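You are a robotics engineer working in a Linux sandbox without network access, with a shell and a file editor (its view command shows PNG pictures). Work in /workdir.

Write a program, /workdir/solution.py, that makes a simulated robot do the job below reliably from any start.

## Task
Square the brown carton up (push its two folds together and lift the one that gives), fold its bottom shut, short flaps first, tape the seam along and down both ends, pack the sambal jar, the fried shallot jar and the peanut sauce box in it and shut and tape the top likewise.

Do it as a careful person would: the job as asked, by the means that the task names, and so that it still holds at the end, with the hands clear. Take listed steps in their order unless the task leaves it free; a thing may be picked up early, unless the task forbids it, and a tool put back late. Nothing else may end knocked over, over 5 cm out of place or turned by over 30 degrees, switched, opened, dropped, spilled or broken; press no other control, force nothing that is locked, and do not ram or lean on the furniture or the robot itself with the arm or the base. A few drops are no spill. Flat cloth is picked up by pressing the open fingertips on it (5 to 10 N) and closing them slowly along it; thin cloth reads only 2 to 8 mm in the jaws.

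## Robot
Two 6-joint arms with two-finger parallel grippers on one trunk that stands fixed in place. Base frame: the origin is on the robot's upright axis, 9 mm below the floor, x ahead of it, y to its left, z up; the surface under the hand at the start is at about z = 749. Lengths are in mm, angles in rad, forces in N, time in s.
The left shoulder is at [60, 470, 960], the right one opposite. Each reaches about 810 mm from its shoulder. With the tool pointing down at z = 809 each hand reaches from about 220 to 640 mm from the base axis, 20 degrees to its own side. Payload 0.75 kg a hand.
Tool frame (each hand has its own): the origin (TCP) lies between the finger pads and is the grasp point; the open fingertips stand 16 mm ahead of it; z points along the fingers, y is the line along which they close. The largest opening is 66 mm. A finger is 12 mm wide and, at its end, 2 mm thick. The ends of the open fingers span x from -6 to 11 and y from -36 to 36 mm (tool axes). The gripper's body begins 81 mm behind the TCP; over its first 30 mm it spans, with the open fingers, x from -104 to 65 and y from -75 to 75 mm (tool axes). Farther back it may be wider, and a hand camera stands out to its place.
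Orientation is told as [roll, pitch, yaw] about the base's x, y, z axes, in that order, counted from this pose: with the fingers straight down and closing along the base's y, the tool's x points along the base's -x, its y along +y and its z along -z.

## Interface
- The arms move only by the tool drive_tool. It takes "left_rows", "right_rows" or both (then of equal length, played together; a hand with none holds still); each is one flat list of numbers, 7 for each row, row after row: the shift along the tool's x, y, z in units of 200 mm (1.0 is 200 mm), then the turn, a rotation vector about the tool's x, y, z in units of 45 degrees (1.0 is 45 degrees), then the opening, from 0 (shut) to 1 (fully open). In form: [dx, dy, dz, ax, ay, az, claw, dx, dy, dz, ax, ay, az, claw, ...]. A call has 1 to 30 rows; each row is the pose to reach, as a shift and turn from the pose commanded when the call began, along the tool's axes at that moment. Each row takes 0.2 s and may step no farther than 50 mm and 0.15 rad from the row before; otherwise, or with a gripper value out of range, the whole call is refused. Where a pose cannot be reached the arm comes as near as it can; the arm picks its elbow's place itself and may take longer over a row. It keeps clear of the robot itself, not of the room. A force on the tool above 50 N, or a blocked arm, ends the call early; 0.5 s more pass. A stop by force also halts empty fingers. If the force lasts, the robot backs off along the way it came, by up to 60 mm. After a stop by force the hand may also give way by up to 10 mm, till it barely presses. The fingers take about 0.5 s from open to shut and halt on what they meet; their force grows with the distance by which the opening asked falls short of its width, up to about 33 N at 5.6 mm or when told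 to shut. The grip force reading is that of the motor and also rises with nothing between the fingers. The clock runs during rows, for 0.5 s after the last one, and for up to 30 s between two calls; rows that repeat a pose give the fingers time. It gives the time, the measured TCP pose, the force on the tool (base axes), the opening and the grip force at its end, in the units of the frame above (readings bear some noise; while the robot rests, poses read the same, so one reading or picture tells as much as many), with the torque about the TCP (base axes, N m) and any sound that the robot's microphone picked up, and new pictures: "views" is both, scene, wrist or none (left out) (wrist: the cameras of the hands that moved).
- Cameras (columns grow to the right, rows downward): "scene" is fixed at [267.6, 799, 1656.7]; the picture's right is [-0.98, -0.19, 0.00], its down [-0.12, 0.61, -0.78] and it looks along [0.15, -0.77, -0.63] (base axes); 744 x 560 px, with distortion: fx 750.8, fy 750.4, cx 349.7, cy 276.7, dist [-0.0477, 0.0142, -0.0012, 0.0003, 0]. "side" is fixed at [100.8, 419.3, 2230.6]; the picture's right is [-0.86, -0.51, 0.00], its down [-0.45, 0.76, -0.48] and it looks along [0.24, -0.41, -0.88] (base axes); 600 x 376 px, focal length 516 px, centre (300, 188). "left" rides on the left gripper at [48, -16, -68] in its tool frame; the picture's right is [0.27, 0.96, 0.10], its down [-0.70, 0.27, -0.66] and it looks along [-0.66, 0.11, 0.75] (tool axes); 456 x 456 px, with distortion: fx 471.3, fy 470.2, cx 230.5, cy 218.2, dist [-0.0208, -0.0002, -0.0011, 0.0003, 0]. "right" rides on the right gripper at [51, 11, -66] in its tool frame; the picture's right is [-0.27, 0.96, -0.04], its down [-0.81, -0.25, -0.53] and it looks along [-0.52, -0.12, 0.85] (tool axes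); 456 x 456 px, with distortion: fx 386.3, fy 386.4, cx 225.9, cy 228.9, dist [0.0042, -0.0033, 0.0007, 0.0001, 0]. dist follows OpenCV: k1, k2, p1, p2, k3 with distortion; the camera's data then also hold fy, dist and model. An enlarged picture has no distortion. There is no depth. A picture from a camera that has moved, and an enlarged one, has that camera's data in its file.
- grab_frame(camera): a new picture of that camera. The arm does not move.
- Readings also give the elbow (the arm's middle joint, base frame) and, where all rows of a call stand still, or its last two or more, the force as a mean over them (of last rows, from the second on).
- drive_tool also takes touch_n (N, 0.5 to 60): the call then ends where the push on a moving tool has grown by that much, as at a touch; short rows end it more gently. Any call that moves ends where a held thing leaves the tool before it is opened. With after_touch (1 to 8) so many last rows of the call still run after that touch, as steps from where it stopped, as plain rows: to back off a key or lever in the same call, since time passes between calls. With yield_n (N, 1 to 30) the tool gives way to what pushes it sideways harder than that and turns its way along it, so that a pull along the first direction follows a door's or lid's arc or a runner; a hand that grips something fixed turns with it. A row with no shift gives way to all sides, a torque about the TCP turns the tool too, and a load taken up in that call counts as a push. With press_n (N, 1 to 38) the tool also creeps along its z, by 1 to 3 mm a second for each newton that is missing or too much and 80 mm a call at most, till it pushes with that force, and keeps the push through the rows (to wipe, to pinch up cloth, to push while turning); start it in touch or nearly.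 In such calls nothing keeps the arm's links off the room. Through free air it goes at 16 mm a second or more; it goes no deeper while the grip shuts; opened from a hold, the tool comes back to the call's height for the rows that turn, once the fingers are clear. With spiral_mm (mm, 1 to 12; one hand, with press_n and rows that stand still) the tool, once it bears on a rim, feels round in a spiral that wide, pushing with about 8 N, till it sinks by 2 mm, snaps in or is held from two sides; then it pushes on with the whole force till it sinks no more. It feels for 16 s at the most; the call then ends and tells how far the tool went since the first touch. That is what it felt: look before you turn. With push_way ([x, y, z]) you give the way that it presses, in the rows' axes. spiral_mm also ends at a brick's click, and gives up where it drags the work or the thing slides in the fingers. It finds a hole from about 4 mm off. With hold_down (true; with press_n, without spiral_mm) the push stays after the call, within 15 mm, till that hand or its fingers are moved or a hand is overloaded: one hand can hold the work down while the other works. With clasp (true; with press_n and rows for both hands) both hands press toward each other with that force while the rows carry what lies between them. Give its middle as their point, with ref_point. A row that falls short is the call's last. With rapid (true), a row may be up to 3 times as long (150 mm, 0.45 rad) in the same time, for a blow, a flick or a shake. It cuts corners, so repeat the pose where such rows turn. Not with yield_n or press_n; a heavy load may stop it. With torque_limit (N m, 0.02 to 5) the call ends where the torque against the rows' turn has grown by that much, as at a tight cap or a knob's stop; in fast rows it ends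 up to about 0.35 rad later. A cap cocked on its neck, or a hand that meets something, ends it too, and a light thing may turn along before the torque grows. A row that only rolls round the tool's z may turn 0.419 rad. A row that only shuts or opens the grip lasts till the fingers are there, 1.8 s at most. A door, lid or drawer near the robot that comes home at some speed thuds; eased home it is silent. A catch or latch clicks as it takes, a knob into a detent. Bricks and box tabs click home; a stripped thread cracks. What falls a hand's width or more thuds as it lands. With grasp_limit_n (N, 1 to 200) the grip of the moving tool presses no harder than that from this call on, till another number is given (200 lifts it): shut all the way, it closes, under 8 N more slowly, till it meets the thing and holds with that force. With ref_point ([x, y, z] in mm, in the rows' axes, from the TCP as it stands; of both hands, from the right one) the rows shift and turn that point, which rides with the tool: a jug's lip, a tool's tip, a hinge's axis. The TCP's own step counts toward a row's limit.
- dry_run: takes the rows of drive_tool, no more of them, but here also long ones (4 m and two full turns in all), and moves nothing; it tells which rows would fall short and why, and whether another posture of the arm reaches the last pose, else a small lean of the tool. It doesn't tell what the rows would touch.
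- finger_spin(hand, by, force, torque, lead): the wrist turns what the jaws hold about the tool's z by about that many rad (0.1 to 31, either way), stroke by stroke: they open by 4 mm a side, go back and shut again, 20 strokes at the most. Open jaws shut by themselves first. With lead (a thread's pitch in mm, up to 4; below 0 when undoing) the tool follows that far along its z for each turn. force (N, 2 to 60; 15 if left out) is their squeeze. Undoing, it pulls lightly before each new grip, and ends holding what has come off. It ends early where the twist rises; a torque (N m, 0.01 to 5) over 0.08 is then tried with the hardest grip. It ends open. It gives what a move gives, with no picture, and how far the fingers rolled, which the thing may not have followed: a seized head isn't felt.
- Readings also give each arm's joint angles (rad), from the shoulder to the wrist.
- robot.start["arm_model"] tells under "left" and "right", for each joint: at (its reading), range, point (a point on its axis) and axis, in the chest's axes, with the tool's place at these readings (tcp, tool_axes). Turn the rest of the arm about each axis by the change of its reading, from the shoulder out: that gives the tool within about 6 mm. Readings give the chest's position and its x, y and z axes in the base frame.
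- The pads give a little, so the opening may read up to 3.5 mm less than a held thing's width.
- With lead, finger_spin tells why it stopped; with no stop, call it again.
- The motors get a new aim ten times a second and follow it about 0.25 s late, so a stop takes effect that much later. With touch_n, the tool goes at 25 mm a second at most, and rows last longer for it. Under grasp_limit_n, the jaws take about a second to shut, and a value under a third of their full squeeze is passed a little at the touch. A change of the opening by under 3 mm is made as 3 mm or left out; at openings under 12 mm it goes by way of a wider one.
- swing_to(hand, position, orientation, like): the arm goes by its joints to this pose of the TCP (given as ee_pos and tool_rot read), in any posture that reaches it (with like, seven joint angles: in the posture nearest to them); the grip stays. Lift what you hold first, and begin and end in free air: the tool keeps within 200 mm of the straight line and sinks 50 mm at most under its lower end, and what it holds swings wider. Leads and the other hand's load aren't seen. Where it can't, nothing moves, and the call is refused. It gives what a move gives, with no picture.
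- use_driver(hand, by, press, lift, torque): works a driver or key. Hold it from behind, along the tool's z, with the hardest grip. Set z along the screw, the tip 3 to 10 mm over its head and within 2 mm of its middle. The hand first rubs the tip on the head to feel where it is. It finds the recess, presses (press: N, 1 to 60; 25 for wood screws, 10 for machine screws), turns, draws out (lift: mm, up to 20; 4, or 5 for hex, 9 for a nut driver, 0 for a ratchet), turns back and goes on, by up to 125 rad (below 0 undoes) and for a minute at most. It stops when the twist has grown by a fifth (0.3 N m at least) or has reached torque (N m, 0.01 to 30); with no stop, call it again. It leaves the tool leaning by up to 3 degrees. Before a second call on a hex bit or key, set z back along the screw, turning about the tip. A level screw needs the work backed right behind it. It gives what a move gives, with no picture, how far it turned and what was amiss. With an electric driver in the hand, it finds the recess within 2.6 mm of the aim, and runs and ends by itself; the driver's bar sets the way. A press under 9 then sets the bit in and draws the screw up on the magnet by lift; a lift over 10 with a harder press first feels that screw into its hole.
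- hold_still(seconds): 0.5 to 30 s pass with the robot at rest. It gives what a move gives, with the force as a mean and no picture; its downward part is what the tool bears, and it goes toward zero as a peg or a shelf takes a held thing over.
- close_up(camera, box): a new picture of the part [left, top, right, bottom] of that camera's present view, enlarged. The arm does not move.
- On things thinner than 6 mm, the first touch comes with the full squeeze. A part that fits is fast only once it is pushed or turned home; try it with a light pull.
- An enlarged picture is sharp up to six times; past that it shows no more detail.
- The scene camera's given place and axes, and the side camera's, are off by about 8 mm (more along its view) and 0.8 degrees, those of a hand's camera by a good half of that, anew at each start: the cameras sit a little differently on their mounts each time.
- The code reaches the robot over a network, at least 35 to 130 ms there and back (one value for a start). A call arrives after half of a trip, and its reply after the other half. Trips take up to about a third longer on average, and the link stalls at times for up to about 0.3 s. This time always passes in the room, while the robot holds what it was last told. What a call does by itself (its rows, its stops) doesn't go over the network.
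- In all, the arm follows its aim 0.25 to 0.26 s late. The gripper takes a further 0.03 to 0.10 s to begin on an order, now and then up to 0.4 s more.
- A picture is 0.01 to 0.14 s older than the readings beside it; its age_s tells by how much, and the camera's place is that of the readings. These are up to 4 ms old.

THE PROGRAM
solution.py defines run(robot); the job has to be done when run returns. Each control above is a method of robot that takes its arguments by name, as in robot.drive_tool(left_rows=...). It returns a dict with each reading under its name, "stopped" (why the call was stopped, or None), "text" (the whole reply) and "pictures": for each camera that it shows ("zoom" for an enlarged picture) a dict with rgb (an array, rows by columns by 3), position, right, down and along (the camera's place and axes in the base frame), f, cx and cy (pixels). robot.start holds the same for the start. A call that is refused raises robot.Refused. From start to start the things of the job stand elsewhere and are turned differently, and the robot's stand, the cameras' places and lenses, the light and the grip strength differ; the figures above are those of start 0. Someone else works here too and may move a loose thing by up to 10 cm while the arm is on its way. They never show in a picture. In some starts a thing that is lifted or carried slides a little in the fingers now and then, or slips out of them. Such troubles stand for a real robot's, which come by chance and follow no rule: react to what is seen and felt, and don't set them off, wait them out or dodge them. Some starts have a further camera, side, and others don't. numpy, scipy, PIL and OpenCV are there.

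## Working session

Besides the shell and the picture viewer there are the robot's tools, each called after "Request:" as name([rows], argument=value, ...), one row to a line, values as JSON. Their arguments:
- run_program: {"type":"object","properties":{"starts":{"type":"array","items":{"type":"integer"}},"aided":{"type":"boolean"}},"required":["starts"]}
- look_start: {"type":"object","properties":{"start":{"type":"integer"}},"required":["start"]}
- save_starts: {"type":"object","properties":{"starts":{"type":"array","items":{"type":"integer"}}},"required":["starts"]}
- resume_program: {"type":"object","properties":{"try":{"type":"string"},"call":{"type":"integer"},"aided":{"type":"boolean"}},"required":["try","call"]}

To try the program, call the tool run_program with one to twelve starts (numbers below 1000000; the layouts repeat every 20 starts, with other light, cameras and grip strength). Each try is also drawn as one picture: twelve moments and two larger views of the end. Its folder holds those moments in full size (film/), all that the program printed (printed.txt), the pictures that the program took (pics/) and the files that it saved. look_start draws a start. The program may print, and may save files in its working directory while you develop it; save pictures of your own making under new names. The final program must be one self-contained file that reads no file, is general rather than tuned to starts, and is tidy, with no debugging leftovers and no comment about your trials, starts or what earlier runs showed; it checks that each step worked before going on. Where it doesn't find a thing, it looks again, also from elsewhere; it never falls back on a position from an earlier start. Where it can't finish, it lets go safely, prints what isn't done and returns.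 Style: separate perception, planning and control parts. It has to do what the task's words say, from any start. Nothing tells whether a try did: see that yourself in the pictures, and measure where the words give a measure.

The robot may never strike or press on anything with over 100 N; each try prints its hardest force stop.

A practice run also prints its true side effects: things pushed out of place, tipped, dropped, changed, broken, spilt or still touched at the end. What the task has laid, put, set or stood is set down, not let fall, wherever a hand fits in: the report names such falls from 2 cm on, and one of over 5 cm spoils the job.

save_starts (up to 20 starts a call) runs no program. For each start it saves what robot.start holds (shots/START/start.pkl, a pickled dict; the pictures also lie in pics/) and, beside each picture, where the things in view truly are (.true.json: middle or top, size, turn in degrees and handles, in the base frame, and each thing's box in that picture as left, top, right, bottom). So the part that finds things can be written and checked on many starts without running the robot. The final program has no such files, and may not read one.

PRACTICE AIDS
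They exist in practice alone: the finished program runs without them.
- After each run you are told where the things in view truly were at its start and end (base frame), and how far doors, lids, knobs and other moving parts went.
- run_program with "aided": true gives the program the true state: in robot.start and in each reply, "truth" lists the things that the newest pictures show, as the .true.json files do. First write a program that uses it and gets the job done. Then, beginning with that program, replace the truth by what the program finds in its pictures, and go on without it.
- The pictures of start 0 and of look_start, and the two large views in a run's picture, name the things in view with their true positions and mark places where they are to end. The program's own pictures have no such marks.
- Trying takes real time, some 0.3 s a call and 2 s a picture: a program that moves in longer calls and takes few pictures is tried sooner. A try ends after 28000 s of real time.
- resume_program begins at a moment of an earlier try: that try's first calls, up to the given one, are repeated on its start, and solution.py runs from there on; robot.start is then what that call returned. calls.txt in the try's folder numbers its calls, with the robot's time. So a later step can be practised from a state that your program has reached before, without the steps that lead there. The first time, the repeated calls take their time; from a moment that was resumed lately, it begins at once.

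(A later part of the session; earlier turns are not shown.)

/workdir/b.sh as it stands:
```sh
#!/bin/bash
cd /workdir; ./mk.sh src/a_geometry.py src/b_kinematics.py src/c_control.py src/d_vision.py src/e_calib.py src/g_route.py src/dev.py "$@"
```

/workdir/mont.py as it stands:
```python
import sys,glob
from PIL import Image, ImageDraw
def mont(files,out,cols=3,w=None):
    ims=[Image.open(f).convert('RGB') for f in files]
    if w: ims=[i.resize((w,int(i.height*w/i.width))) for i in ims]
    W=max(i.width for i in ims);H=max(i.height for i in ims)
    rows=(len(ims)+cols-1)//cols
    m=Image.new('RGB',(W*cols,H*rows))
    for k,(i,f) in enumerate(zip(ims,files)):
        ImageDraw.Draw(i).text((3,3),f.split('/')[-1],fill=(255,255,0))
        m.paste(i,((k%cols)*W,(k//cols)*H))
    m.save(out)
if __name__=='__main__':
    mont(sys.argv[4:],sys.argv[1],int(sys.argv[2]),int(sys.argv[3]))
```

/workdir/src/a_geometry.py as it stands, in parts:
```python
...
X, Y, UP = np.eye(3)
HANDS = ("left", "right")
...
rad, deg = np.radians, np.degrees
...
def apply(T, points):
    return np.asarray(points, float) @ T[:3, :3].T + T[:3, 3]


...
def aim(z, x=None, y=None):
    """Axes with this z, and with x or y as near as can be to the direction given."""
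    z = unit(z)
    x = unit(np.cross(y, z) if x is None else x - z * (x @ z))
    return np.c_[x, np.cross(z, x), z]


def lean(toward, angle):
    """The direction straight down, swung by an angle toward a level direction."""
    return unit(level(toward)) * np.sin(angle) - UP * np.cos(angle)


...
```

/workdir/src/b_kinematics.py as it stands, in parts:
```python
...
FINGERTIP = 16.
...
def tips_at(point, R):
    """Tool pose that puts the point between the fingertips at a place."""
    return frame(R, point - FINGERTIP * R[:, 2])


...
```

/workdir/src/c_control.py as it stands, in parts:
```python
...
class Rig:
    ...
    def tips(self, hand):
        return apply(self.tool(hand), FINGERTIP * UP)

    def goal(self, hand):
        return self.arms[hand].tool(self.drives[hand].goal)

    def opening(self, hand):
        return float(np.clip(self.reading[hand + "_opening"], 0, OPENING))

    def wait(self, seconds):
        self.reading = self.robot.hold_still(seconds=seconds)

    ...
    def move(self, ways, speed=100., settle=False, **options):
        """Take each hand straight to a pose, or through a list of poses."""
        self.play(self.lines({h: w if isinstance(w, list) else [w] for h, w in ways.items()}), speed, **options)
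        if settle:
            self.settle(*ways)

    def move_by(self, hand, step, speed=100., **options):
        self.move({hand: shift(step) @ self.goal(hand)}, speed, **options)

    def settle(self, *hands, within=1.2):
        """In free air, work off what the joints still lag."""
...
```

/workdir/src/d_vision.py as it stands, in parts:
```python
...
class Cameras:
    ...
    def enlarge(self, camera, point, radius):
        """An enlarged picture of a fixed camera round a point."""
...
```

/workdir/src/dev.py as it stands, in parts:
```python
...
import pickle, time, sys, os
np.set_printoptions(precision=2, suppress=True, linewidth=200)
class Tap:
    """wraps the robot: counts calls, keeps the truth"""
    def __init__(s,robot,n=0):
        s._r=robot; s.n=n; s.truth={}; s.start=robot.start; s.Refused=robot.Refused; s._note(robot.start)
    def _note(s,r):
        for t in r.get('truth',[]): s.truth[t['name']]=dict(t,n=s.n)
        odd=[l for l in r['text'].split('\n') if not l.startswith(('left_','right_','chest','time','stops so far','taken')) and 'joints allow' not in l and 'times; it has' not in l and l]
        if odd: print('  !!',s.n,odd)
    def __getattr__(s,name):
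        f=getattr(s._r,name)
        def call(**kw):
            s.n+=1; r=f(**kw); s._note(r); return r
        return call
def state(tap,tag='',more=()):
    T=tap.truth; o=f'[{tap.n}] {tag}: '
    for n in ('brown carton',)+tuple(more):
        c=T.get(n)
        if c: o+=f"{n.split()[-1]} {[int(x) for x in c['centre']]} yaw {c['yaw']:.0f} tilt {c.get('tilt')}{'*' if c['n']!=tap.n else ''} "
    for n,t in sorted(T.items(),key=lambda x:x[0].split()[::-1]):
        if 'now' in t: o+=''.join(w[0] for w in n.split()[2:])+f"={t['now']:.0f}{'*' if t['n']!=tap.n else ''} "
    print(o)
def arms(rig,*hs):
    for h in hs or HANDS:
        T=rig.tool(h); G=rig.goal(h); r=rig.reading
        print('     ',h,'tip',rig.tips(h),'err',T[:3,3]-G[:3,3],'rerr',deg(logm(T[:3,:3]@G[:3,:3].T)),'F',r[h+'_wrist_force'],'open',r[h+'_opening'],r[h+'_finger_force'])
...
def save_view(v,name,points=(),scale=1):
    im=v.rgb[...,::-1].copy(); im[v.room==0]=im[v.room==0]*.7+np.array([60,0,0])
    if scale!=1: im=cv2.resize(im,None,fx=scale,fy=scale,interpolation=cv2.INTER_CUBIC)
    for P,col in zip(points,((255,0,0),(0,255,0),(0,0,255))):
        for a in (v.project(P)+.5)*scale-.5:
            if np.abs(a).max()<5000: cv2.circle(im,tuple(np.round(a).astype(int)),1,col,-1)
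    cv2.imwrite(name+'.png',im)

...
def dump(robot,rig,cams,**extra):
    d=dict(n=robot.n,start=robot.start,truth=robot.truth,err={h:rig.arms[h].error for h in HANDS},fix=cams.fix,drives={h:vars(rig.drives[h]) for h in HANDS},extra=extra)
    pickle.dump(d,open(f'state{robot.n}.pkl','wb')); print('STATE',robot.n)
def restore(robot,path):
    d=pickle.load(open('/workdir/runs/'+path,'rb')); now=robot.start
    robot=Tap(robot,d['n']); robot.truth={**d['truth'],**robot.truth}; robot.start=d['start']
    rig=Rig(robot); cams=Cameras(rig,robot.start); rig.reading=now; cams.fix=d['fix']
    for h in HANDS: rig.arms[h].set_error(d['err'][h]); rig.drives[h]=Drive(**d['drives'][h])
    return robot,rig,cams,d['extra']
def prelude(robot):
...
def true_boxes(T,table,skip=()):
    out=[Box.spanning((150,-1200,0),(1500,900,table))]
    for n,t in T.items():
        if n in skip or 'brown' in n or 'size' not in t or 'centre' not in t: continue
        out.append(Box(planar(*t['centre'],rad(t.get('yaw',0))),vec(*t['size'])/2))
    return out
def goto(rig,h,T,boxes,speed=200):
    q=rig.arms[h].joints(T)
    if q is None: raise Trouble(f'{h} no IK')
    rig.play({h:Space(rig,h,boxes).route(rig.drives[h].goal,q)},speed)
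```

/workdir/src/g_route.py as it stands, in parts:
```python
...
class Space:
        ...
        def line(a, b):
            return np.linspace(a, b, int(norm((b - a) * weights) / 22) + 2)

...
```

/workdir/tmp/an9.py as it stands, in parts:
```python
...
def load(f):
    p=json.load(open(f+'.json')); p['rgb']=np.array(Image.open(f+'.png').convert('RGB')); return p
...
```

Request:
resume_program(try="008_start3", call=40, aided=true)

```text
start 3: the program ran to its end; ended at 160 s after 31 calls; force stops 0; side effects: none; picture: runs/009_start3/film.png
truly, at the start (base frame, mm): brown carton middle [388.0, 18.0, 748.0], turned -61.0 degrees; sambal jar middle [327.0, 201.0, 783.0], turned -98.0 degrees; brown carton inside top [351.0, -2.0, 819.0], turned -61.0 degrees; fried shallot jar middle [276.0, 249.0, 783.0], turned -99.0 degrees; peanut sauce box middle [472.0, 241.0, 766.0], turned 111.0 degrees; brown carton front bottom flap middle [314.0, -23.0, 748.0], turned to 0.0 degrees (shut 90.0, open 0.0); brown carton left bottom flap middle [303.0, 6.0, 754.0], turned to 0.0 degrees (shut 90.0, open 0.0); brown carton back bottom flap middle [382.0, -145.0, 757.0], turned to 0.0 degrees (shut 90.0, open 0.0); brown carton left wall middle [373.0, 44.0, 754.0], turned to 2.0 degrees (shut 90.0, open 0.0); brown carton back wall middle [455.0, -105.0, 757.0], turned to 178.0 degrees (shut 90.0, open 0.0); brown carton left top flap middle [443.0, 83.0, 754.0], turned to 0.0 degrees (shut 90.0, open 0.0); brown carton front top flap middle [461.0, 58.0, 748.0], turned to 0.0 degrees (shut 90.0, open 0.0); brown carton back top flap middle [529.0, -64.0, 757.0], turned to 0.0 degrees (shut 90.0, open 0.0); red tape gun middle [492.0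, -331.0, 775.0], turned 65.0 degrees; checked tea towel middle [552.0, 524.0, 769.0], its own corners [[517.0, 593.0, 747.0], [633.0, 598.0, 747.0], [559.0, 464.0, 747.0], [419.0, 485.0, 747.0]], 21% lying open; carton leaflet middle [752.0, -10.0, 879.0], turned -82.0 degrees
truly, at the end (base frame, mm): brown carton middle [387.0, 19.0, 748.0], turned -61.0 degrees; sambal jar middle [327.0, 201.0, 783.0], turned -98.0 degrees; brown carton inside top [350.0, -1.0, 819.0], turned -61.0 degrees; fried shallot jar middle [276.0, 249.0, 783.0], turned -99.0 degrees; peanut sauce box middle [472.0, 241.0, 766.0], turned 111.0 degrees; brown carton left wall middle [373.0, 45.0, 754.0], turned to 2.0 degrees (shut 90.0, open 0.0); brown carton left bottom flap middle [303.0, 7.0, 754.0], turned to 0.0 degrees (shut 90.0, open 0.0); brown carton left top flap middle [443.0, 84.0, 754.0], turned to 0.0 degrees (shut 90.0, open 0.0); brown carton front bottom flap middle [314.0, -21.0, 748.0], turned to 0.0 degrees (shut 90.0, open 0.0); brown carton front top flap middle [461.0, 59.0, 748.0], turned to 0.0 degrees (shut 90.0, open 0.0); brown carton back wall middle [455.0, -104.0, 757.0], turned to 178.0 degrees (shut 90.0, open 0.0); brown carton back bottom flap middle [381.0, -144.0, 757.0], turned to 0.0 degrees (shut 90.0, open 0.0); brown carton back top flap middle [528.0, -63.0, 757.0], turned to 0.0 degrees (shut 90.0, open 0.0); red tape gun middle [505.0, -355.0, 775.0], turned 66.0 degrees; carton leaflet middle [752.0, -10.0, 879.0], turned -82.0 degrees
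truly, parts that move: brown carton front bottom flap turns from 90 (shut) to 0 (open) degrees: 0 at the start, 0 to 0 on the way, 0 at the end; brown carton left bottom flap turns from 90 (shut) to 0 (open) degrees: 0 at the start, 0 to 0 on the way, 0 at the end; brown carton back bottom flap turns from 90 (shut) to 0 (open) degrees: 0 at the start, 0 to 0 on the way, 0 at the end; brown carton left wall turns from 90 (shut) to 0 (open) degrees: 2 at the start, 2 to 2 on the way, 2 at the end; brown carton back wall turns from 90 (shut) to 0 (open) degrees: 178 at the start, 178 to 178 on the way, 178 at the end; brown carton left top flap turns from 90 (shut) to 0 (open) degrees: 0 at the start, 0 to 0 on the way, 0 at the end; brown carton front top flap turns from 90 (shut) to 0 (open) degrees: 0 at the start, 0 to 0 on the way, 0 at the end; brown carton back top flap turns from 90 (shut) to 0 (open) degrees: 0 at the start, 0 to 0 on the way, 0 at the end
fbf=0 lbf=0 btf=0 ftf=0 ltf=0 bw=178 lw=2 
      right tip [ 498.18 -196.01  760.21] err [ -1.12 -10.21 -10.57] rerr [-1.38  0.61 -0.17] F [3.6, 0.3, -6.2] open 66.0 0.0
[59] 228,40: carton [387, 19, 748] yaw -61 tilt 0 bbf=0 fbf=0 lbf=0 btf=0 ftf=0 ltf=0 bw=178 lw=2 
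      right tip [ 498.36 -190.57  777.37] err [ 0.9  -8.32 -8.4 ] rerr [-1.3   0.34 -0.28] F [1.1, 0.3, -5.4] open 66.0 0.0
[60] 220,60: carton [387, 19, 748] yaw -61 tilt 0 bbf=0 fbf=0 lbf=0 btf=0 ftf=0 ltf=0 bw=178 lw=2 
      right tip [ 495.44 -182.45  798.47] err [ 1.82 -7.34 -7.33] rerr [-0.83  0.33 -0.25] F [-0.5, -1.2, -5.3] open 66.0 0.0
[61] 205,85: carton [387, 19, 748] yaw -61 tilt 0 bbf=0 fbf=0 lbf=0 btf=0 ftf=0 ltf=0 bw=178 lw=2 
      right tip [ 489.63 -168.32  824.3 ] err [ 3.18 -6.35 -6.5 ] rerr [-0.86  0.24 -0.3 ] F [1.6, -0.7, -5.7] open 66.0 0.0
[62] 185,105: carton [387, 19, 748] yaw -61 tilt 0 bbf=0 fbf=0 lbf=0 btf=0 ftf=0 ltf=0 bw=178 lw=2 
      right tip [ 480.5  -150.85  844.85] err [ 3.62 -6.42 -5.94] rerr [-0.87  0.09 -0.3 ] F [4.8, 1.1, -5.0] open 66.0 0.0
[64] 160,120: carton [387, 19, 748] yaw -61 tilt 0 bbf=0 fbf=0 lbf=0 btf=0 ftf=0 ltf=0 bw=178 lw=2 
      right tip [ 467.68 -127.54  859.44] err [ 2.8  -5.04 -6.35] rerr [-0.85  0.08 -0.2 ] F [1.2, 0.4, -5.9] open 66.0 0.1
[65] 135,125: carton [387, 19, 748] yaw -61 tilt 0 bbf=0 fbf=0 lbf=0 btf=0 ftf=0 ltf=0 bw=178 lw=2 
      right tip [ 456.09 -106.08  864.54] err [ 3.18 -5.56 -6.26] rerr [-0.65 -0.08 -0.17] F [-6.0, -3.6, -1.3] open 66.0 0.0
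[66] 110,125: carton [387, 19, 748] yaw -61 tilt 0 bbf=0 fbf=0 lbf=0 btf=0 ftf=0 ltf=0 bw=178 lw=2 
      right tip [444.96 -82.91 867.65] err [ 4.04 -4.39 -3.17] rerr [-0.41 -0.15 -0.23] F [-10.8, -10.1, 0.4] open 66.0 0.1
[68] 90,122: carton [387, 19, 748] yaw -61 tilt 0 bbf=0 fbf=0 lbf=0 btf=0 ftf=0 ltf=0 bw=178 lw=2 
      right tip [434.04 -65.11 864.1 ] err [ 2.71 -4.12 -3.71] rerr [-0.46 -0.19 -0.23] F [-11.3, -10.2, 0.4] open 66.0 0.0
      left tip [333.39 116.37 748.1 ] err [-0.77  0.12  3.24] rerr [-0.17  0.36 -0.06] F [-9.0, 10.4, 9.2] open 65.8 0.1
      right tip [434.04 -65.11 864.1 ] err [ 2.71 -4.12 -3.71] rerr [-0.46 -0.19 -0.23] F [-11.3, -10.2, 0.4] open 66.0 0.0
[69] released: carton [387, 19, 748] yaw -61 tilt 0 bbf=0 fbf=0 lbf=0 btf=0 ftf=0 ltf=0 bw=178 lw=2 
[70] 5s: carton [387, 19, 748] yaw -61 tilt 0 bbf=0 fbf=0 lbf=0 btf=0 ftf=0 ltf=0 bw=178 lw=2 
[71] 25s: carton [387, 19, 748] yaw -61 tilt 0 bbf=0 fbf=0 lbf=0 btf=0 ftf=0 ltf=0 bw=178 lw=2
```

```bash
cd /workdir && head -24 runs/009_start3/printed.txt | cut -c1-170; python3 mont.py tmp/m.png 2 0 runs/009_start3/a0.png runs/009_start3/a232.png
```

```text
left 1 [-0.85  0.49  1.78 -0.19  0.78  0.26]
left -1 [-0.85  0.49  1.78 -0.19  0.78 -2.88]
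right 1 [ 0.38  0.81  1.23  0.38  1.19 -1.83]
right -1 [0.38 0.81 1.23 0.38 1.19 1.31]
      left tip [333.65 117.1  786.22] err [ 0.38 -0.98  0.37] rerr [0.08 0.1  0.04] F [-4.7, 7.3, 2.8] open 66.0 0.2
      right tip [ 511.41 -206.88  786.73] err [ 0.51 -0.36  0.87] rerr [-0.06  0.17  0.37] F [-7.2, -2.7, 1.6] open 66.0 0.0
      left tip [332.36 118.14 752.72] err [-0.82  0.07  0.87] rerr [0.06 0.42 0.02] F [-1.3, 0.3, -5.8] open 66.0 0.0
      right tip [ 510.32 -209.41  751.15] err [-0.62 -2.8  -1.67] rerr [-0.46  0.08  0.14] F [4.4, 3.6, 0.1] open 65.8 0.1
      left tip [333.34 116.31 748.1 ] err [-0.83  0.09  3.24] rerr [-0.27  0.32 -0.08] F [-9.2, 10.5, 9.8] open 65.8 0.0
      right tip [ 510.53 -209.61  751.25] err [-0.42 -3.   -1.57] rerr [-0.46  0.08  0.03] F [5.3, 4.2, 0.3] open 65.8 0.1
[51] down: carton [388, 18, 748] yaw -61 tilt 0 bbf=0 fbf=0 lbf=0 btf=0 ftf=0 ltf=0 bw=178 lw=2 
STATE 51
[53] 246,7: carton [388, 18, 748] yaw -61 tilt 0 bbf=0 fbf=0 lbf=0 btf=0 ftf=0 ltf=0 bw=178 lw=2 
      right tip [ 508.11 -205.73  748.66] err [ 1.87 -7.81 -4.12] rerr [-0.84 -0.13 -0.38] F [10.7, 3.0, -3.3] open 66.0 0.0
[54] 240,7: carton [388, 18, 748] yaw -61 tilt 0 bbf=0 fbf=0 lbf=0 btf=0 ftf=0 ltf=0 bw=178 lw=2 
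      right tip [ 506.27 -201.71  748.18] err [ 2.93 -9.04 -4.6 ] rerr [-0.88 -0.03 -0.45] F [9.9, 3.1, -3.0] open 65.8 0.0
[55] 236,8: carton [388, 18, 748] yaw -61 tilt 0 bbf=0 fbf=0 lbf=0 btf=0 ftf=0 ltf=0 bw=178 lw=2 
      right tip [ 506.43 -201.51  748.08] err [  4.96 -12.34  -5.69] rerr [-0.95 -0.13 -0.76] F [12.6, 2.7, -2.9] open 65.7 0.0
[56] 234,14: carton [388, 19, 748] yaw -61 tilt 0 bbf=0 fbf=0 lbf=0 btf=0 ftf=0 ltf=0 bw=178 lw=2 
      right tip [ 498.84 -197.25  748.89] err [ -1.4   -9.76 -10.9 ] rerr [-1.19  0.71 -0.16] F [6.0, 3.1, -6.3] open 66.0 0.1
[57] 232,25: carton [387, 19, 748] yaw -61 tilt 0 bbf=0 fbf=0 lbf=0 btf=0 ftf=0 ltf=0 bw=178 lw=2 
      right tip [ 498.18 -196.01  760.21] err [ -1.12 -10.21 -10.57] rerr [-1.38  0.61 -0.17] F [3.6, 0.3, -6.2] open 66.0 0.0
[59] 228,40: carton [387, 19, 748] yaw -61 tilt 0 bbf=0 fbf=0 lbf=0 btf=0 ftf=0 ltf=0 bw=178 lw=2 
      right tip [ 498.36 -190.57  777.37] err [ 0.9  -8.32 -8.4 ] rerr [-1.3   0.34 -0.28] F [1.1, 0.3, -5.4] open 66.0 0.0
```

View /workdir/tmp/m.png

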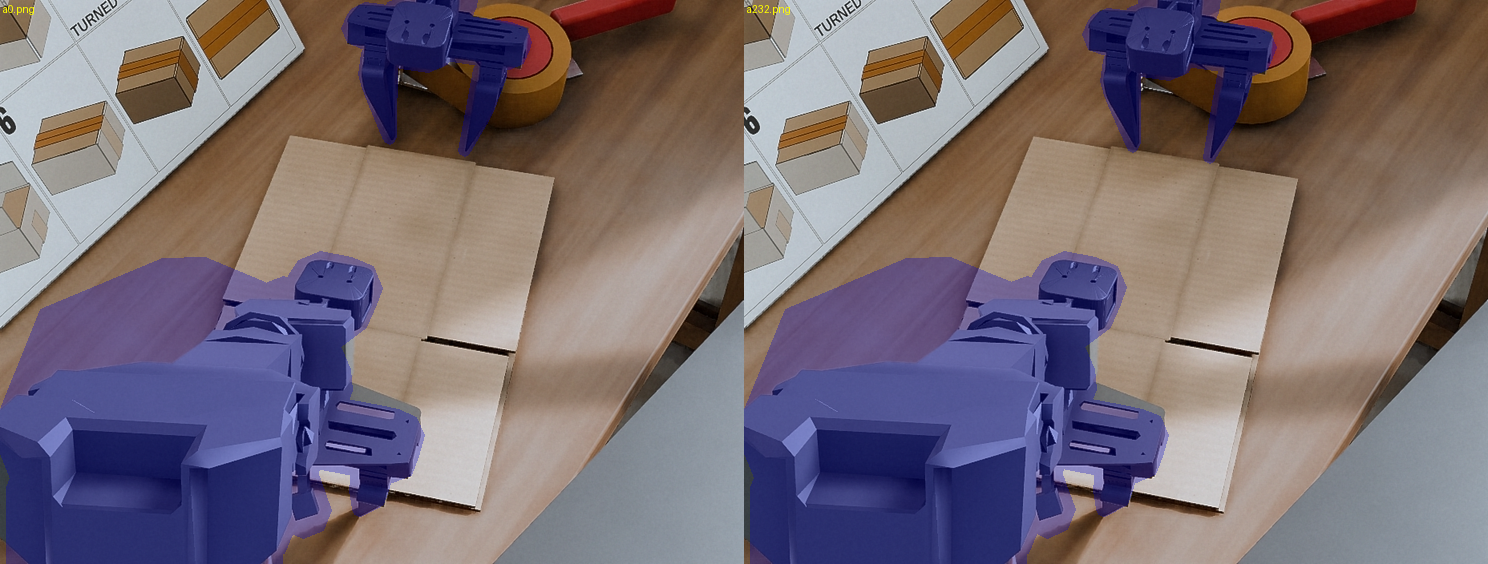

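```bash
cd /workdir && ls tmp | head -50; cat > tmp/lay.py <<'E'
import json,glob,numpy as np,cv2
def truth(s):
    T={}
    for f in glob.glob(f'/workdir/shots/{s}/**/*.true.json',recursive=True):
        d=json.load(open(f)); d=d if isinstance(d,list) else d.get('things',d)
        for t in d: T[t['name']]=t
    return T
if __name__=='__main__':
    S=.26; W,H=int(1500*S),int(850*S); ims=[]
    px=lambda p:(int((700-p[1])*S),int((900-p[0])*S))
    for s in range(20):
        T=truth(s); im=np.full((H,W,3),255,np.uint8)
        def rect(c,yaw,a,b,col,off=0):
            u=np.array([np.cos(yaw),np.sin(yaw)]);v=np.array([-u[1],u[0]]);c=np.array(c[:2])+off*u
            cv2.polylines(im,[np.array([px(c+i*a/2*u+j*b/2*v) for i,j in((1,1),(1,-1),(-1,-1),(-1,1))])],True,col,1,cv2.LINE_AA)
        for y in(470,-470): cv2.circle(im,px((60,y)),int(590*S),(210,210,210),1); cv2.circle(im,px((60,y)),4,(0,0,0),-1)
        cv2.line(im,px((175,700)),px((175,-800)),(150,150,150))
        for n,t in T.items():
            if n=='brown carton': rect(t['centre'],np.radians(t['yaw']),341,238,(0,90,170),70); rect(t['centre'],np.radians(t['yaw']),200,96,(0,90,170))
            elif 'jar' in n: cv2.circle(im,px(t['centre']),int(27*S),(0,0,220) if 'samb' in n else (0,190,220),-1)
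            elif 'peanut' in n: rect(t['centre'],np.radians(t['yaw']),*t['size'][:2],(0,150,0))
            elif 'gun' in n: rect(t['centre'],np.radians(t['yaw']),*t['size'][:2],(0,0,255)); cv2.circle(im,px(t['handles'][0]),3,(0,0,255),-1)
            elif 'towel' in n: cv2.polylines(im,[np.array([px(c) for c in t['corners']])],True,(200,100,0))
            elif 'brown' not in n and 'size' in t: rect(t['centre'],np.radians(t['yaw']),*t['size'][:2],(90,90,90))
        cv2.putText(im,str(s),(5,18),0,.6,(0,0,0),2); cv2.rectangle(im,(0,0),(W-1,H-1),(0,0,0)); ims.append(im)
    cv2.imwrite('/workdir/tmp/lay.png',np.vstack([np.hstack(ims[i:i+4]) for i in range(0,20,4)]))
E
python3 tmp/lay.py
```

```text
a.png
an1.py
an2.py
an3.py
an3lib.py
an4.py
an5.py
an6.py
an7.py
an8.py
an9.py
cal11.pkl
cal23.pkl
cal3.pkl
m.png
m0.png
m1.png
o.txt
t1.py
v_left.png
v_right.png
v_scene.png
v_side.png
```

View /workdir/tmp/lay.png

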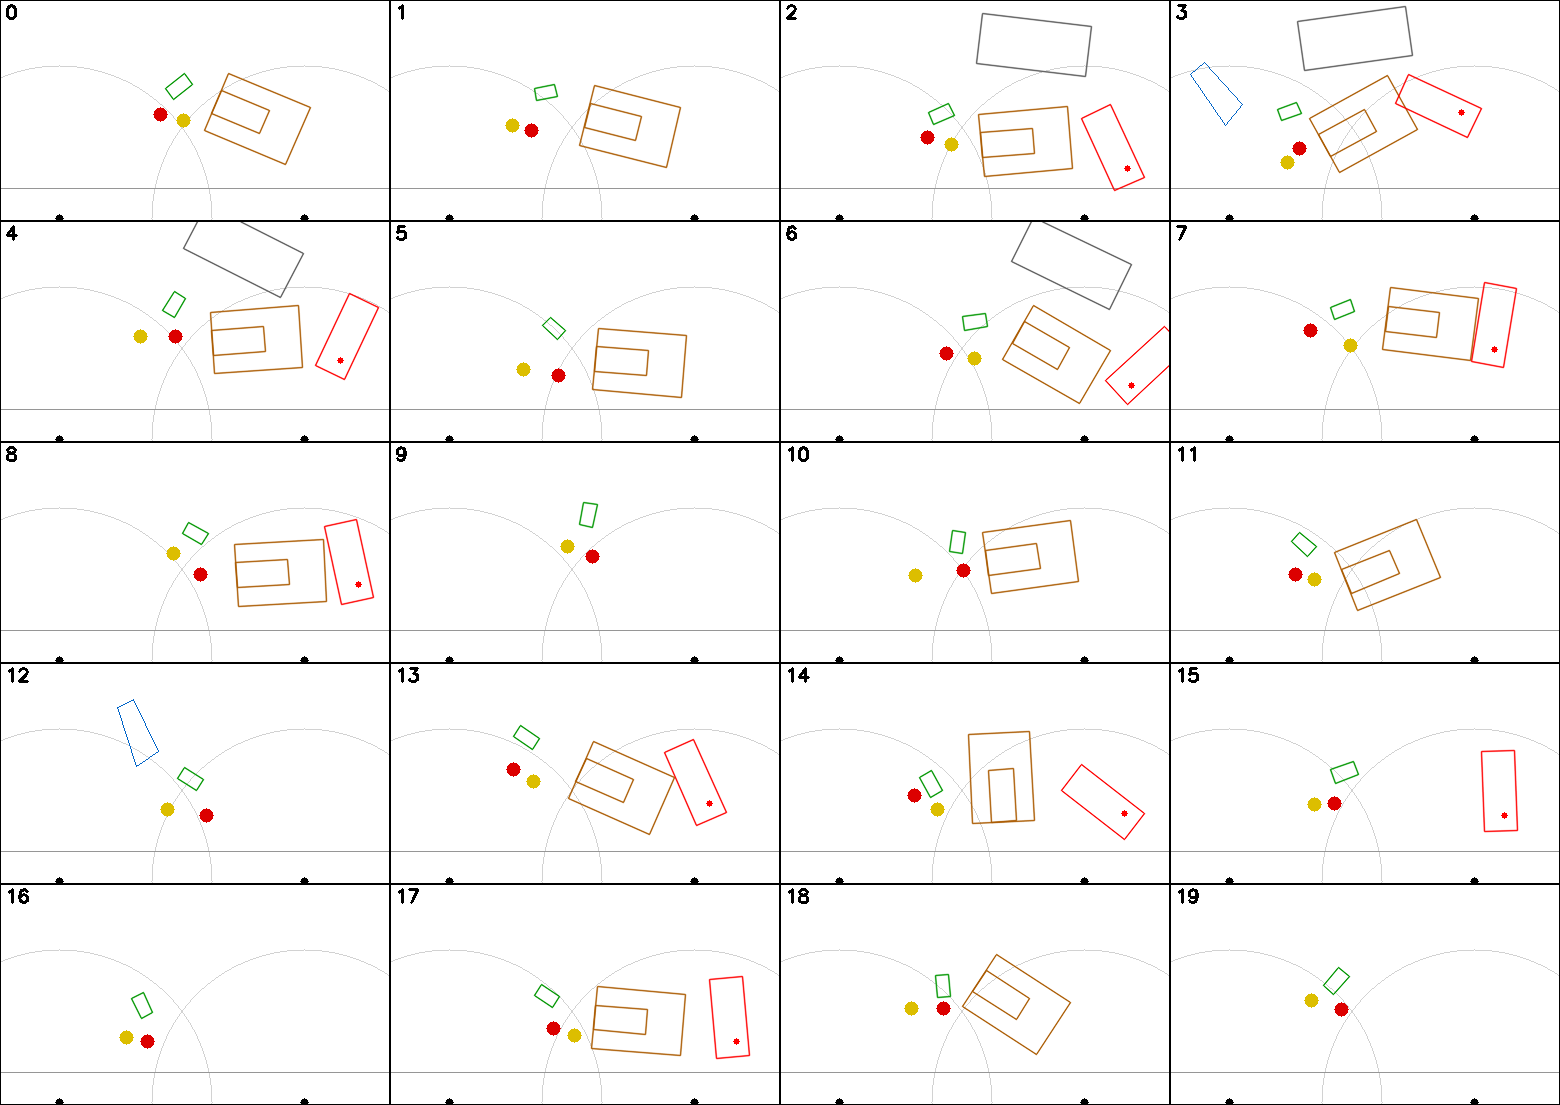

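```bash
cd /workdir && python3 - <<'E'
p='src/dev.py'; s=open(p).read()
s=s.replace("class Tap:","""import builtins
def print(*a):
    with open('log.txt','a') as f: builtins.print(*a,file=f)
class Tap:""")
s=s.replace("im=v.rgb[...,::-1].copy(); im[v.room==0]=im[v.room==0]*.7+np.array([60,0,0])","im=v.rgb[...,::-1].copy()\n    if len(points): im[v.room==0]=im[v.room==0]*.7+np.array([60,0,0])")
s=s.replace("np.set_printoptions(precision=2","np.set_printoptions(precision=1")
open(p,'w').write(s)
E
cat > exp/e6.py <<'E'
def run(robot):
    robot,rig,cams,x=prelude(robot); B=x['blank']; u,v=B[:3,0],B[:3,1]; table=B[2,3]
    boxes=true_boxes(robot.truth,table)
    P=lambda a,b,c: apply(B,(a-70,b,c))
    RL=aim(lean(u,rad(0)),x=-u); RR=aim(lean(-u,rad(10)),x=u)
    goto(rig,'left',tips_at(P(-114,0,40),RL),boxes); goto(rig,'right',tips_at(P(256,0,40),RR),boxes)
    rig.settle(*HANDS); arms(rig)
    rig.move({'left':tips_at(P(-114,0,6),RL),'right':tips_at(P(256,0,7),RR)},50); arms(rig)
    rig.move({'left':tips_at(P(-112,0,-1),RL)},30); arms(rig); state(robot,'down'); dump(robot,rig,cams,**x,RL=RL,RR=RR)
    save_view(cams.enlarge('scene',P(70,0,30),220),'a0')
    for a,z in ((246,7),(240,7),(236,7),(230,7),(226,14),(224,25),(222,40),(216,60),(203,85),(185,105),(160,120),(135,125),(110,125),(90,122)):
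        rig.move({'right':tips_at(P(a,0,z),RR)},50); state(robot,f'{a},{z}'); arms(rig,'right')
        if a in(224,185,110): save_view(cams.enlarge('scene',P(70,0,30),220),f'a{a}')
    arms(rig)
    rig.move({'right':tips_at(P(190,0,160),RR)},50); state(robot,'released')
    rig.wait(5); state(robot,'5s')
    rig.wait(20); state(robot,'25s')
E
./b.sh exp/e6.py
cat > l.sh <<'E'
#!/bin/bash
d=$(ls -d /workdir/runs/* | tail -1); echo $d; cut -c1-${1:-175} $d/log.txt
E
chmod +x l.sh
```

```text
(no output)
```

Request:
run_program(starts=[11], aided=true)

```text
start 11: the program ran to its end; ended at 152 s after 68 calls; force stops 0; side effects: carton left is still touched; picture: runs/010_start11/film.png
truly, at the start (base frame, mm): brown carton middle [401.0, -71.0, 749.0], turned -68.0 degrees; sambal jar middle [391.0, 219.0, 785.0], turned -80.0 degrees; brown carton inside top [362.0, -87.0, 821.0], turned -68.0 degrees; fried shallot jar middle [372.0, 146.0, 785.0], turned -81.0 degrees; peanut sauce box middle [507.0, 186.0, 768.0], turned 49.0 degrees; brown carton left bottom flap middle [316.0, -73.0, 756.0], turned to 0.0 degrees (shut 90.0, open 0.0); brown carton front bottom flap middle [324.0, -102.0, 749.0], turned to 0.0 degrees (shut 90.0, open 0.0); brown carton left top flap middle [464.0, -13.0, 756.0], turned to 0.0 degrees (shut 90.0, open 0.0); brown carton left wall middle [390.0, -43.0, 756.0], turned to 2.0 degrees (shut 90.0, open 0.0); brown carton back bottom flap middle [376.0, -232.0, 758.0], turned to 0.0 degrees (shut 90.0, open 0.0); brown carton front top flap middle [479.0, -40.0, 749.0], turned to 0.0 degrees (shut 90.0, open 0.0); brown carton back wall middle [453.0, -201.0, 758.0], turned to 178.0 degrees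 (shut 90.0, open 0.0); brown carton back top flap middle [531.0, -170.0, 758.0], turned to 0.0 degrees (shut 90.0, open 0.0)
truly, at the end (base frame, mm): brown carton middle [398.0, -63.0, 749.0], turned -68.0 degrees; sambal jar middle [391.0, 219.0, 785.0], turned -80.0 degrees; brown carton inside top [359.0, -79.0, 821.0], turned -68.0 degrees; fried shallot jar middle [372.0, 146.0, 785.0], turned -81.0 degrees; peanut sauce box middle [507.0, 186.0, 768.0], turned 49.0 degrees; brown carton left wall middle [387.0, -35.0, 756.0], turned to 2.0 degrees (shut 90.0, open 0.0); brown carton left top flap middle [461.0, -5.0, 756.0], turned to 0.0 degrees (shut 90.0, open 0.0); brown carton left bottom flap middle [313.0, -65.0, 756.0], turned to 0.0 degrees (shut 90.0, open 0.0); brown carton front top flap middle [476.0, -32.0, 749.0], turned to -0.0 degrees (shut 90.0, open 0.0); brown carton front bottom flap middle [320.0, -94.0, 749.0], turned to -0.0 degrees (shut 90.0, open 0.0); brown carton back wall middle [450.0, -193.0, 758.0], turned to 178.0 degrees (shut 90.0, open 0.0); brown carton back bottom flap middle [372.0, -224.0, 758.0], turned to 0.0 degrees (shut 90.0, open 0.0); brown carton back top flap middle [528.0, -162.0, 758.0], turned to 0.0 degrees (shut 90.0, open 0.0); red tape gun middle [522.0, -502.0, 777.0], turned -2.0 degrees; carton leaflet middle [848.0, -139.0, 880.0], turned -102.0 degrees
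truly, parts that move: brown carton left bottom flap turns from 90 (shut) to 0 (open) degrees: 0 at the start, 0 to 0 on the way, 0 at the end; brown carton front bottom flap turns from 90 (shut) to 0 (open) degrees: 0 at the start, 0 to 0 on the way, -0 at the end; brown carton left top flap turns from 90 (shut) to 0 (open) degrees: 0 at the start, 0 to 0 on the way, 0 at the end; brown carton left wall turns from 90 (shut) to 0 (open) degrees: 2 at the start, 2 to 2 on the way, 2 at the end; brown carton back bottom flap turns from 90 (shut) to 0 (open) degrees: 0 at the start, 0 to 0 on the way, 0 at the end; brown carton front top flap turns from 90 (shut) to 0 (open) degrees: 0 at the start, 0 to 0 on the way, -0 at the end; brown carton back wall turns from 90 (shut) to 0 (open) degrees: 178 at the start, 178 to 178 on the way, 178 at the end; brown carton back top flap turns from 90 (shut) to 0 (open) degrees: 0 at the start, 0 to 0 on the way, 0 at the end
```

```bash
cd /workdir && ./l.sh
```

```text
/workdir/runs/010_start11
tracking mean [ 0.1 -0.2  1.   0.  -0.1  0.   0.  -0.   0.1] sd [1.1 0.7 1.1 0.1 0.3 0.4 0.2 0.3 0.4]
calibrated 16 16
STATE 40
      left tip [359.5  34.5 787.8] err [ 1.  -0.2  0.3] rerr [-0.2 -0.3  0. ] F [-6.3, 12.4, 1.9] open 66.0 0.1
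      right tip [ 497.5 -307.5  787.8] err [0.7 0.8 0.3] rerr [0.3 0.  0.3] F [-6.8, -1.4, 1.5] open 66.0 0.0
      left tip [359.2  33.9 755.6] err [ 0.8 -0.8  2.1] rerr [-0.3 -0.3  0.1] F [1.6, -1.9, 2.9] open 66.0 0.0
      right tip [ 497.5 -308.7  753.9] err [ 0.8 -0.3 -0.7] rerr [-0.  -0.   0.3] F [0.8, -0.8, 2.8] open 66.0 0.0
      left tip [361.   31.7 749. ] err [ 1.8 -1.2  2.5] rerr [-0.1 -0.1  0.2] F [-7.3, 12.2, 3.0] open 66.0 0.1
      right tip [ 497.5 -308.7  753.9] err [ 0.8 -0.3 -0.7] rerr [-0.  -0.   0.3] F [1.9, 0.4, 4.0] open 66.0 0.0
[47] down: carton [401, -71, 749] yaw -68 tilt 0 bbf=0 fbf=0 lbf=0 rbf=-0* btf=0 ftf=0 ltf=0 bw=178 lw=2 
STATE 47
[49] 246,7: carton [401, -71, 749] yaw -68 tilt 0 bbf=0 fbf=0 lbf=0 rbf=-0* btf=0 ftf=0 ltf=0 bw=178 lw=2 
      right tip [ 494.8 -299.   754. ] err [ 1.8  0.1 -0.6] rerr [ 0.2  0.1 -0. ] F [8.1, 2.0, -2.4] open 66.0 0.0
[50] 240,7: carton [401, -70, 749] yaw -68 tilt 0 bbf=0 fbf=0 lbf=0 rbf=-0* btf=0 ftf=0 ltf=0 bw=178 lw=2 
      right tip [ 492.8 -294.6  753.4] err [ 2.  -1.1 -1.2] rerr [ 0.2  0.1 -0.2] F [12.1, 1.3, -5.5] open 66.0 0.2
[51] 236,7: carton [399, -65, 749] yaw -68 tilt 0 bbf=0 fbf=0 lbf=0 rbf=-0* btf=0 ftf=0 ltf=0 bw=178 lw=2 
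      right tip [ 491.  -289.9  753.5] err [ 1.7 -0.1 -1.1] rerr [ 0.1  0.1 -0. ] F [12.5, 3.2, -4.6] open 66.0 0.2
[52] 230,7: carton [398, -63, 749] yaw -68 tilt 0 bbf=0 fbf=0 lbf=0 rbf=-0* btf=0 ftf=0 ltf=0 bw=178 lw=2 
      right tip [ 490.8 -287.8  754. ] err [ 3.7 -3.6 -0.6] rerr [ 0.1 -0.  -0.3] F [12.6, 0.8, -5.2] open 66.0 0.1
[53] 226,14: carton [398, -63, 749] yaw -68 tilt 0 bbf=0 fbf=0 lbf=0 rbf=-0* btf=0 ftf=0 ltf=0 bw=178 lw=2 
      right tip [ 486.1 -278.9  761.3] err [ 0.5  1.7 -0.3] rerr [ 0.1 -0.1  0.1] F [10.5, 4.4, -5.1] open 66.0 0.1
[54] 224,25: carton [398, -63, 749] yaw -68 tilt 0 bbf=0 fbf=0 lbf=0 rbf=-0* btf=0 ftf=0 ltf=0 bw=178 lw=2 
      right tip [ 483.1 -279.5  770.7] err [-1.5 -0.7 -1.9] rerr [0.  0.6 0.1] F [1.0, -0.2, -6.6] open 66.0 0.0
[56] 222,40: carton [398, -63, 749] yaw -68 tilt 0 bbf=0 fbf=0 lbf=0 rbf=-0* btf=0 ftf=0 ltf=0 bw=178 lw=2 
      right tip [ 484.6 -276.8  786.5] err [ 0.6  0.  -1. ] rerr [0.  0.1 0. ] F [-0.9, -0.4, -5.9] open 66.0 0.1
[57] 216,60: carton [398, -63, 749] yaw -68 tilt 0 bbf=0 fbf=0 lbf=0 rbf=-0* btf=0 ftf=0 ltf=0 bw=178 lw=2 
      right tip [ 482.7 -272.5  806.7] err [ 0.9 -1.3 -0.9] rerr [0.1 0.1 0.1] F [-0.6, -0.8, -5.2] open 66.0 0.1
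[58] 203,85: carton [398, -63, 749] yaw -68 tilt 0 bbf=0 fbf=0 lbf=0 rbf=-0* btf=0 ftf=0 ltf=0 bw=178 lw=2 
      right tip [ 477.7 -260.   832.3] err [ 0.8 -0.8 -0.2] rerr [0.  0.2 0.2] F [0.1, -1.2, -6.5] open 66.0 0.0
[59] 185,105: carton [398, -63, 749] yaw -68 tilt 0 bbf=0 fbf=0 lbf=0 rbf=-0* btf=0 ftf=0 ltf=0 bw=178 lw=2 
      right tip [ 471.4 -243.1  851.8] err [ 1.2 -0.5 -0.8] rerr [-0.1  0.1  0.2] F [0.0, -0.9, -5.7] open 66.0 0.2
[61] 160,120: carton [398, -63, 749] yaw -68 tilt 0 bbf=0 fbf=0 lbf=0 rbf=-0* btf=0 ftf=0 ltf=0 bw=178 lw=2 
      right tip [ 462.  -219.   867.9] err [1.1 0.3 0.4] rerr [-0.1  0.1  0.2] F [-0.5, -1.3, -5.6] open 66.0 0.3
[62] 135,125: carton [398, -63, 749] yaw -68 tilt 0 bbf=0 fbf=0 lbf=0 rbf=-0* btf=0 ftf=0 ltf=0 bw=178 lw=2 
      right tip [ 451.5 -197.1  872.3] err [-0.  -0.9 -0.3] rerr [-0.2  0.   0.1] F [-8.5, -5.1, -1.1] open 66.0 0.0
[63] 110,125: carton [398, -63, 749] yaw -68 tilt 0 bbf=0 fbf=0 lbf=0 rbf=-0* btf=0 ftf=-0 ltf=0 bw=178 lw=2 
      right tip [ 442.3 -173.9  873. ] err [ 0.1 -0.8  0.5] rerr [-0.2 -0.1  0.1] F [-9.7, -7.9, -0.2] open 66.0 0.1
[65] 90,122: carton [398, -63, 749] yaw -68 tilt 0 bbf=0 fbf=0 lbf=0 rbf=-0* btf=0 ftf=-0 ltf=0 bw=178 lw=2 
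      right tip [ 435.6 -155.6  869.9] err [ 0.9 -1.1  0.4] rerr [-0.  -0.4  0.1] F [-9.3, -7.9, -0.7] open 66.0 0.0
      left tip [360.5  32.1 749. ] err [ 1.4 -0.8  2.5] rerr [ 0.1 -0.1  0.2] F [-6.3, 10.7, 3.1] open 66.0 0.1
      right tip [ 435.6 -155.6  869.9] err [ 0.9 -1.1  0.4] rerr [-0.  -0.4  0.1] F [-9.3, -7.9, -0.7] open 66.0 0.0
[66] released: carton [398, -63, 749] yaw -68 tilt 0 bbf=0 fbf=0 lbf=0 rbf=-0* btf=0 ftf=-0 ltf=0 bw=178 lw=2 
[67] 5s: carton [398, -63, 749] yaw -68 tilt 0 bbf=0 fbf=0 lbf=0 rbf=-0* btf=0 ftf=-0 ltf=0 bw=178 lw=2 
[68] 25s: carton [398, -63, 749] yaw -68 tilt 0 bbf=0 fbf=-0 lbf=0 rbf=-0* btf=0 ftf=-0 ltf=0 bw=178 lw=2 
```

```bash
cd /workdir && python3 - <<'E'
p='src/dev.py'; s=open(p).read()
s=s.replace("""o+=''.join(w[0] for w in n.split()[2:])+f"={t['now']:.0f}{'*' if t['n']!=tap.n else ''} \"""","""o+='' if abs(t['now'])<.5 else ''.join(w[0] for w in n.split()[2:])+f"={t['now']:.0f}{'*' if t['n']!=tap.n else ''} \"""")
s=s.replace("def state(tap,tag='',more=()):","def state(tap,tag='',more=(),rig=None,hs=HANDS):").replace("    print(o)\n","""    if rig:
        for h in hs: o+=f"|{h[0]} e{rig.tips(h)-apply(rig.goal(h),FINGERTIP*UP)} F{[round(f) for f in rig.reading[h+'_wrist_force']]} o{rig.opening(h):.1f}"
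    print(o)
""")
open(p,'w').write(s)
E
cat > exp/e6.py <<'E'
def run(robot):
    robot,rig,cams,x=restore(robot,'010_start11/state47.pkl'); B=x['blank']; u,v=B[:3,0],B[:3,1]; table=B[2,3]
    boxes=true_boxes(robot.truth,table)
    P=lambda a,b,c: apply(B,(a-70,b,c))
    RR=aim(lean(-u,rad(45)),x=-v)
    S=lambda a,z: tips_at(P(a,0,z)+33*RR[:,1]*np.sign(RR[2,1]),RR)
    rig.move_by('right',60*UP)
    goto(rig,'right',S(250,40),boxes); rig.settle('right')
    rig.move({'right':S(250,4)},40); state(robot,'down',rig=rig); dump(robot,rig,cams,**x)
    for a,z in ((240,4),(234,4),(230,4),(226,4),(222,4),(218,5),(214,7),(212,12),(210,20),(208,35),(204,55),(195,78),(178,100),(156,115),(133,122),(110,124),(90,122)):
        rig.move({'right':S(a,z)},40); state(robot,f'{a},{z}',rig=rig)
        if a in(214,208,178,110): save_view(cams.enlarge('scene',P(70,0,30),220),f'a{a}')
    rig.move({'right':S(190,160)},50); state(robot,'released')
    rig.wait(5); state(robot,'5s')
    rig.wait(20); state(robot,'25s')
E
./b.sh exp/e6.py
```

```text
(no output)
```

Request:
resume_program(try="010_start11", call=47, aided=true)

```text
start 11: the program ran to its end; ended at 165 s after 28 calls; force stops 0; side effects: carton right is still touched; picture: runs/011_start11/film.png
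truly, at the start (base frame, mm): brown carton middle [401.0, -71.0, 749.0], turned -68.0 degrees; sambal jar middle [391.0, 219.0, 785.0], turned -80.0 degrees; brown carton inside top [362.0, -87.0, 821.0], turned -68.0 degrees; fried shallot jar middle [372.0, 146.0, 785.0], turned -81.0 degrees; peanut sauce box middle [507.0, 186.0, 768.0], turned 49.0 degrees; brown carton left bottom flap middle [316.0, -73.0, 756.0], turned to 0.0 degrees (shut 90.0, open 0.0); brown carton front bottom flap middle [324.0, -102.0, 749.0], turned to 0.0 degrees (shut 90.0, open 0.0); brown carton left top flap middle [464.0, -13.0, 756.0], turned to 0.0 degrees (shut 90.0, open 0.0); brown carton left wall middle [390.0, -43.0, 756.0], turned to 2.0 degrees (shut 90.0, open 0.0); brown carton back bottom flap middle [376.0, -232.0, 758.0], turned to 0.0 degrees (shut 90.0, open 0.0); brown carton front top flap middle [479.0, -40.0, 749.0], turned to 0.0 degrees (shut 90.0, open 0.0); brown carton back wall middle [453.0, -201.0, 758.0], turned to 178.0 degrees (shut 90.0, open 0.0); brown carton back top flap middle [531.0, -170.0, 758.0], turned to 0.0 degrees (shut 90.0, open 0.0)
truly, at the end (base frame, mm): brown carton middle [400.0, -65.0, 798.0], turned -68.0 degrees; sambal jar middle [391.0, 219.0, 785.0], turned -80.0 degrees; brown carton inside top [348.0, -48.0, 861.0], turned -68.0 degrees; fried shallot jar middle [372.0, 146.0, 785.0], turned -81.0 degrees; peanut sauce box middle [507.0, 186.0, 768.0], turned 49.0 degrees; brown carton right wall middle [454.0, -202.0, 883.0], turned to 2.0 degrees (shut 90.0, open 0.0); brown carton left wall middle [389.0, -38.0, 789.0], turned to 2.0 degrees (shut 90.0, open 0.0); brown carton back wall middle [444.0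, -175.0, 874.0], turned to 178.0 degrees (shut 90.0, open 0.0); brown carton right top flap middle [529.0, -172.0, 883.0], turned to -0.0 degrees (shut 90.0, open 0.0); brown carton left top flap middle [464.0, -8.0, 789.0], turned to 0.0 degrees (shut 90.0, open 0.0); brown carton left bottom flap middle [315.0, -67.0, 789.0], turned to 0.0 degrees (shut 90.0, open 0.0); brown carton back bottom flap middle [366.0, -205.0, 874.0], turned to 0.0 degrees (shut 90.0, open 0.0); brown carton back top flap middle [522.0, -144.0, 874.0], turned to 0.0 degrees (shut 90.0, open 0.0); brown carton front top flap middle [478.0, -34.0, 798.0], turned to -0.0 degrees (shut 90.0, open 0.0); brown carton front bottom flap middle [322.0, -96.0, 798.0], turned to -0.0 degrees (shut 90.0, open 0.0); red tape gun middle [522.0, -502.0, 777.0], turned -2.0 degrees
truly, parts that move: brown carton left bottom flap turns from 90 (shut) to 0 (open) degrees: 0 at the start, 0 to 0 on the way, 0 at the end; brown carton front bottom flap turns from 90 (shut) to 0 (open) degrees: 0 at the start, 0 to 0 on the way, -0 at the end; brown carton left top flap turns from 90 (shut) to 0 (open) degrees: 0 at the start, 0 to 0 on the way, 0 at the end; brown carton left wall turns from 90 (shut) to 0 (open) degrees: 2 at the start, 2 to 2 on the way, 2 at the end; brown carton back bottom flap turns from 90 (shut) to 0 (open) degrees: 0 at the start, 0 to 0 on the way, 0 at the end; brown carton front top flap turns from 90 (shut) to 0 (open) degrees: 0 at the start, 0 to 0 on the way, -0 at the end; brown carton back wall turns from 90 (shut) to 0 (open) degrees: 178 at the start, 178 to 178 on the way, 178 at the end; brown carton back top flap turns from 90 (shut) to 0 (open) degrees: 0 at the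 start, 0 to 0 on the way, 0 at the end
```

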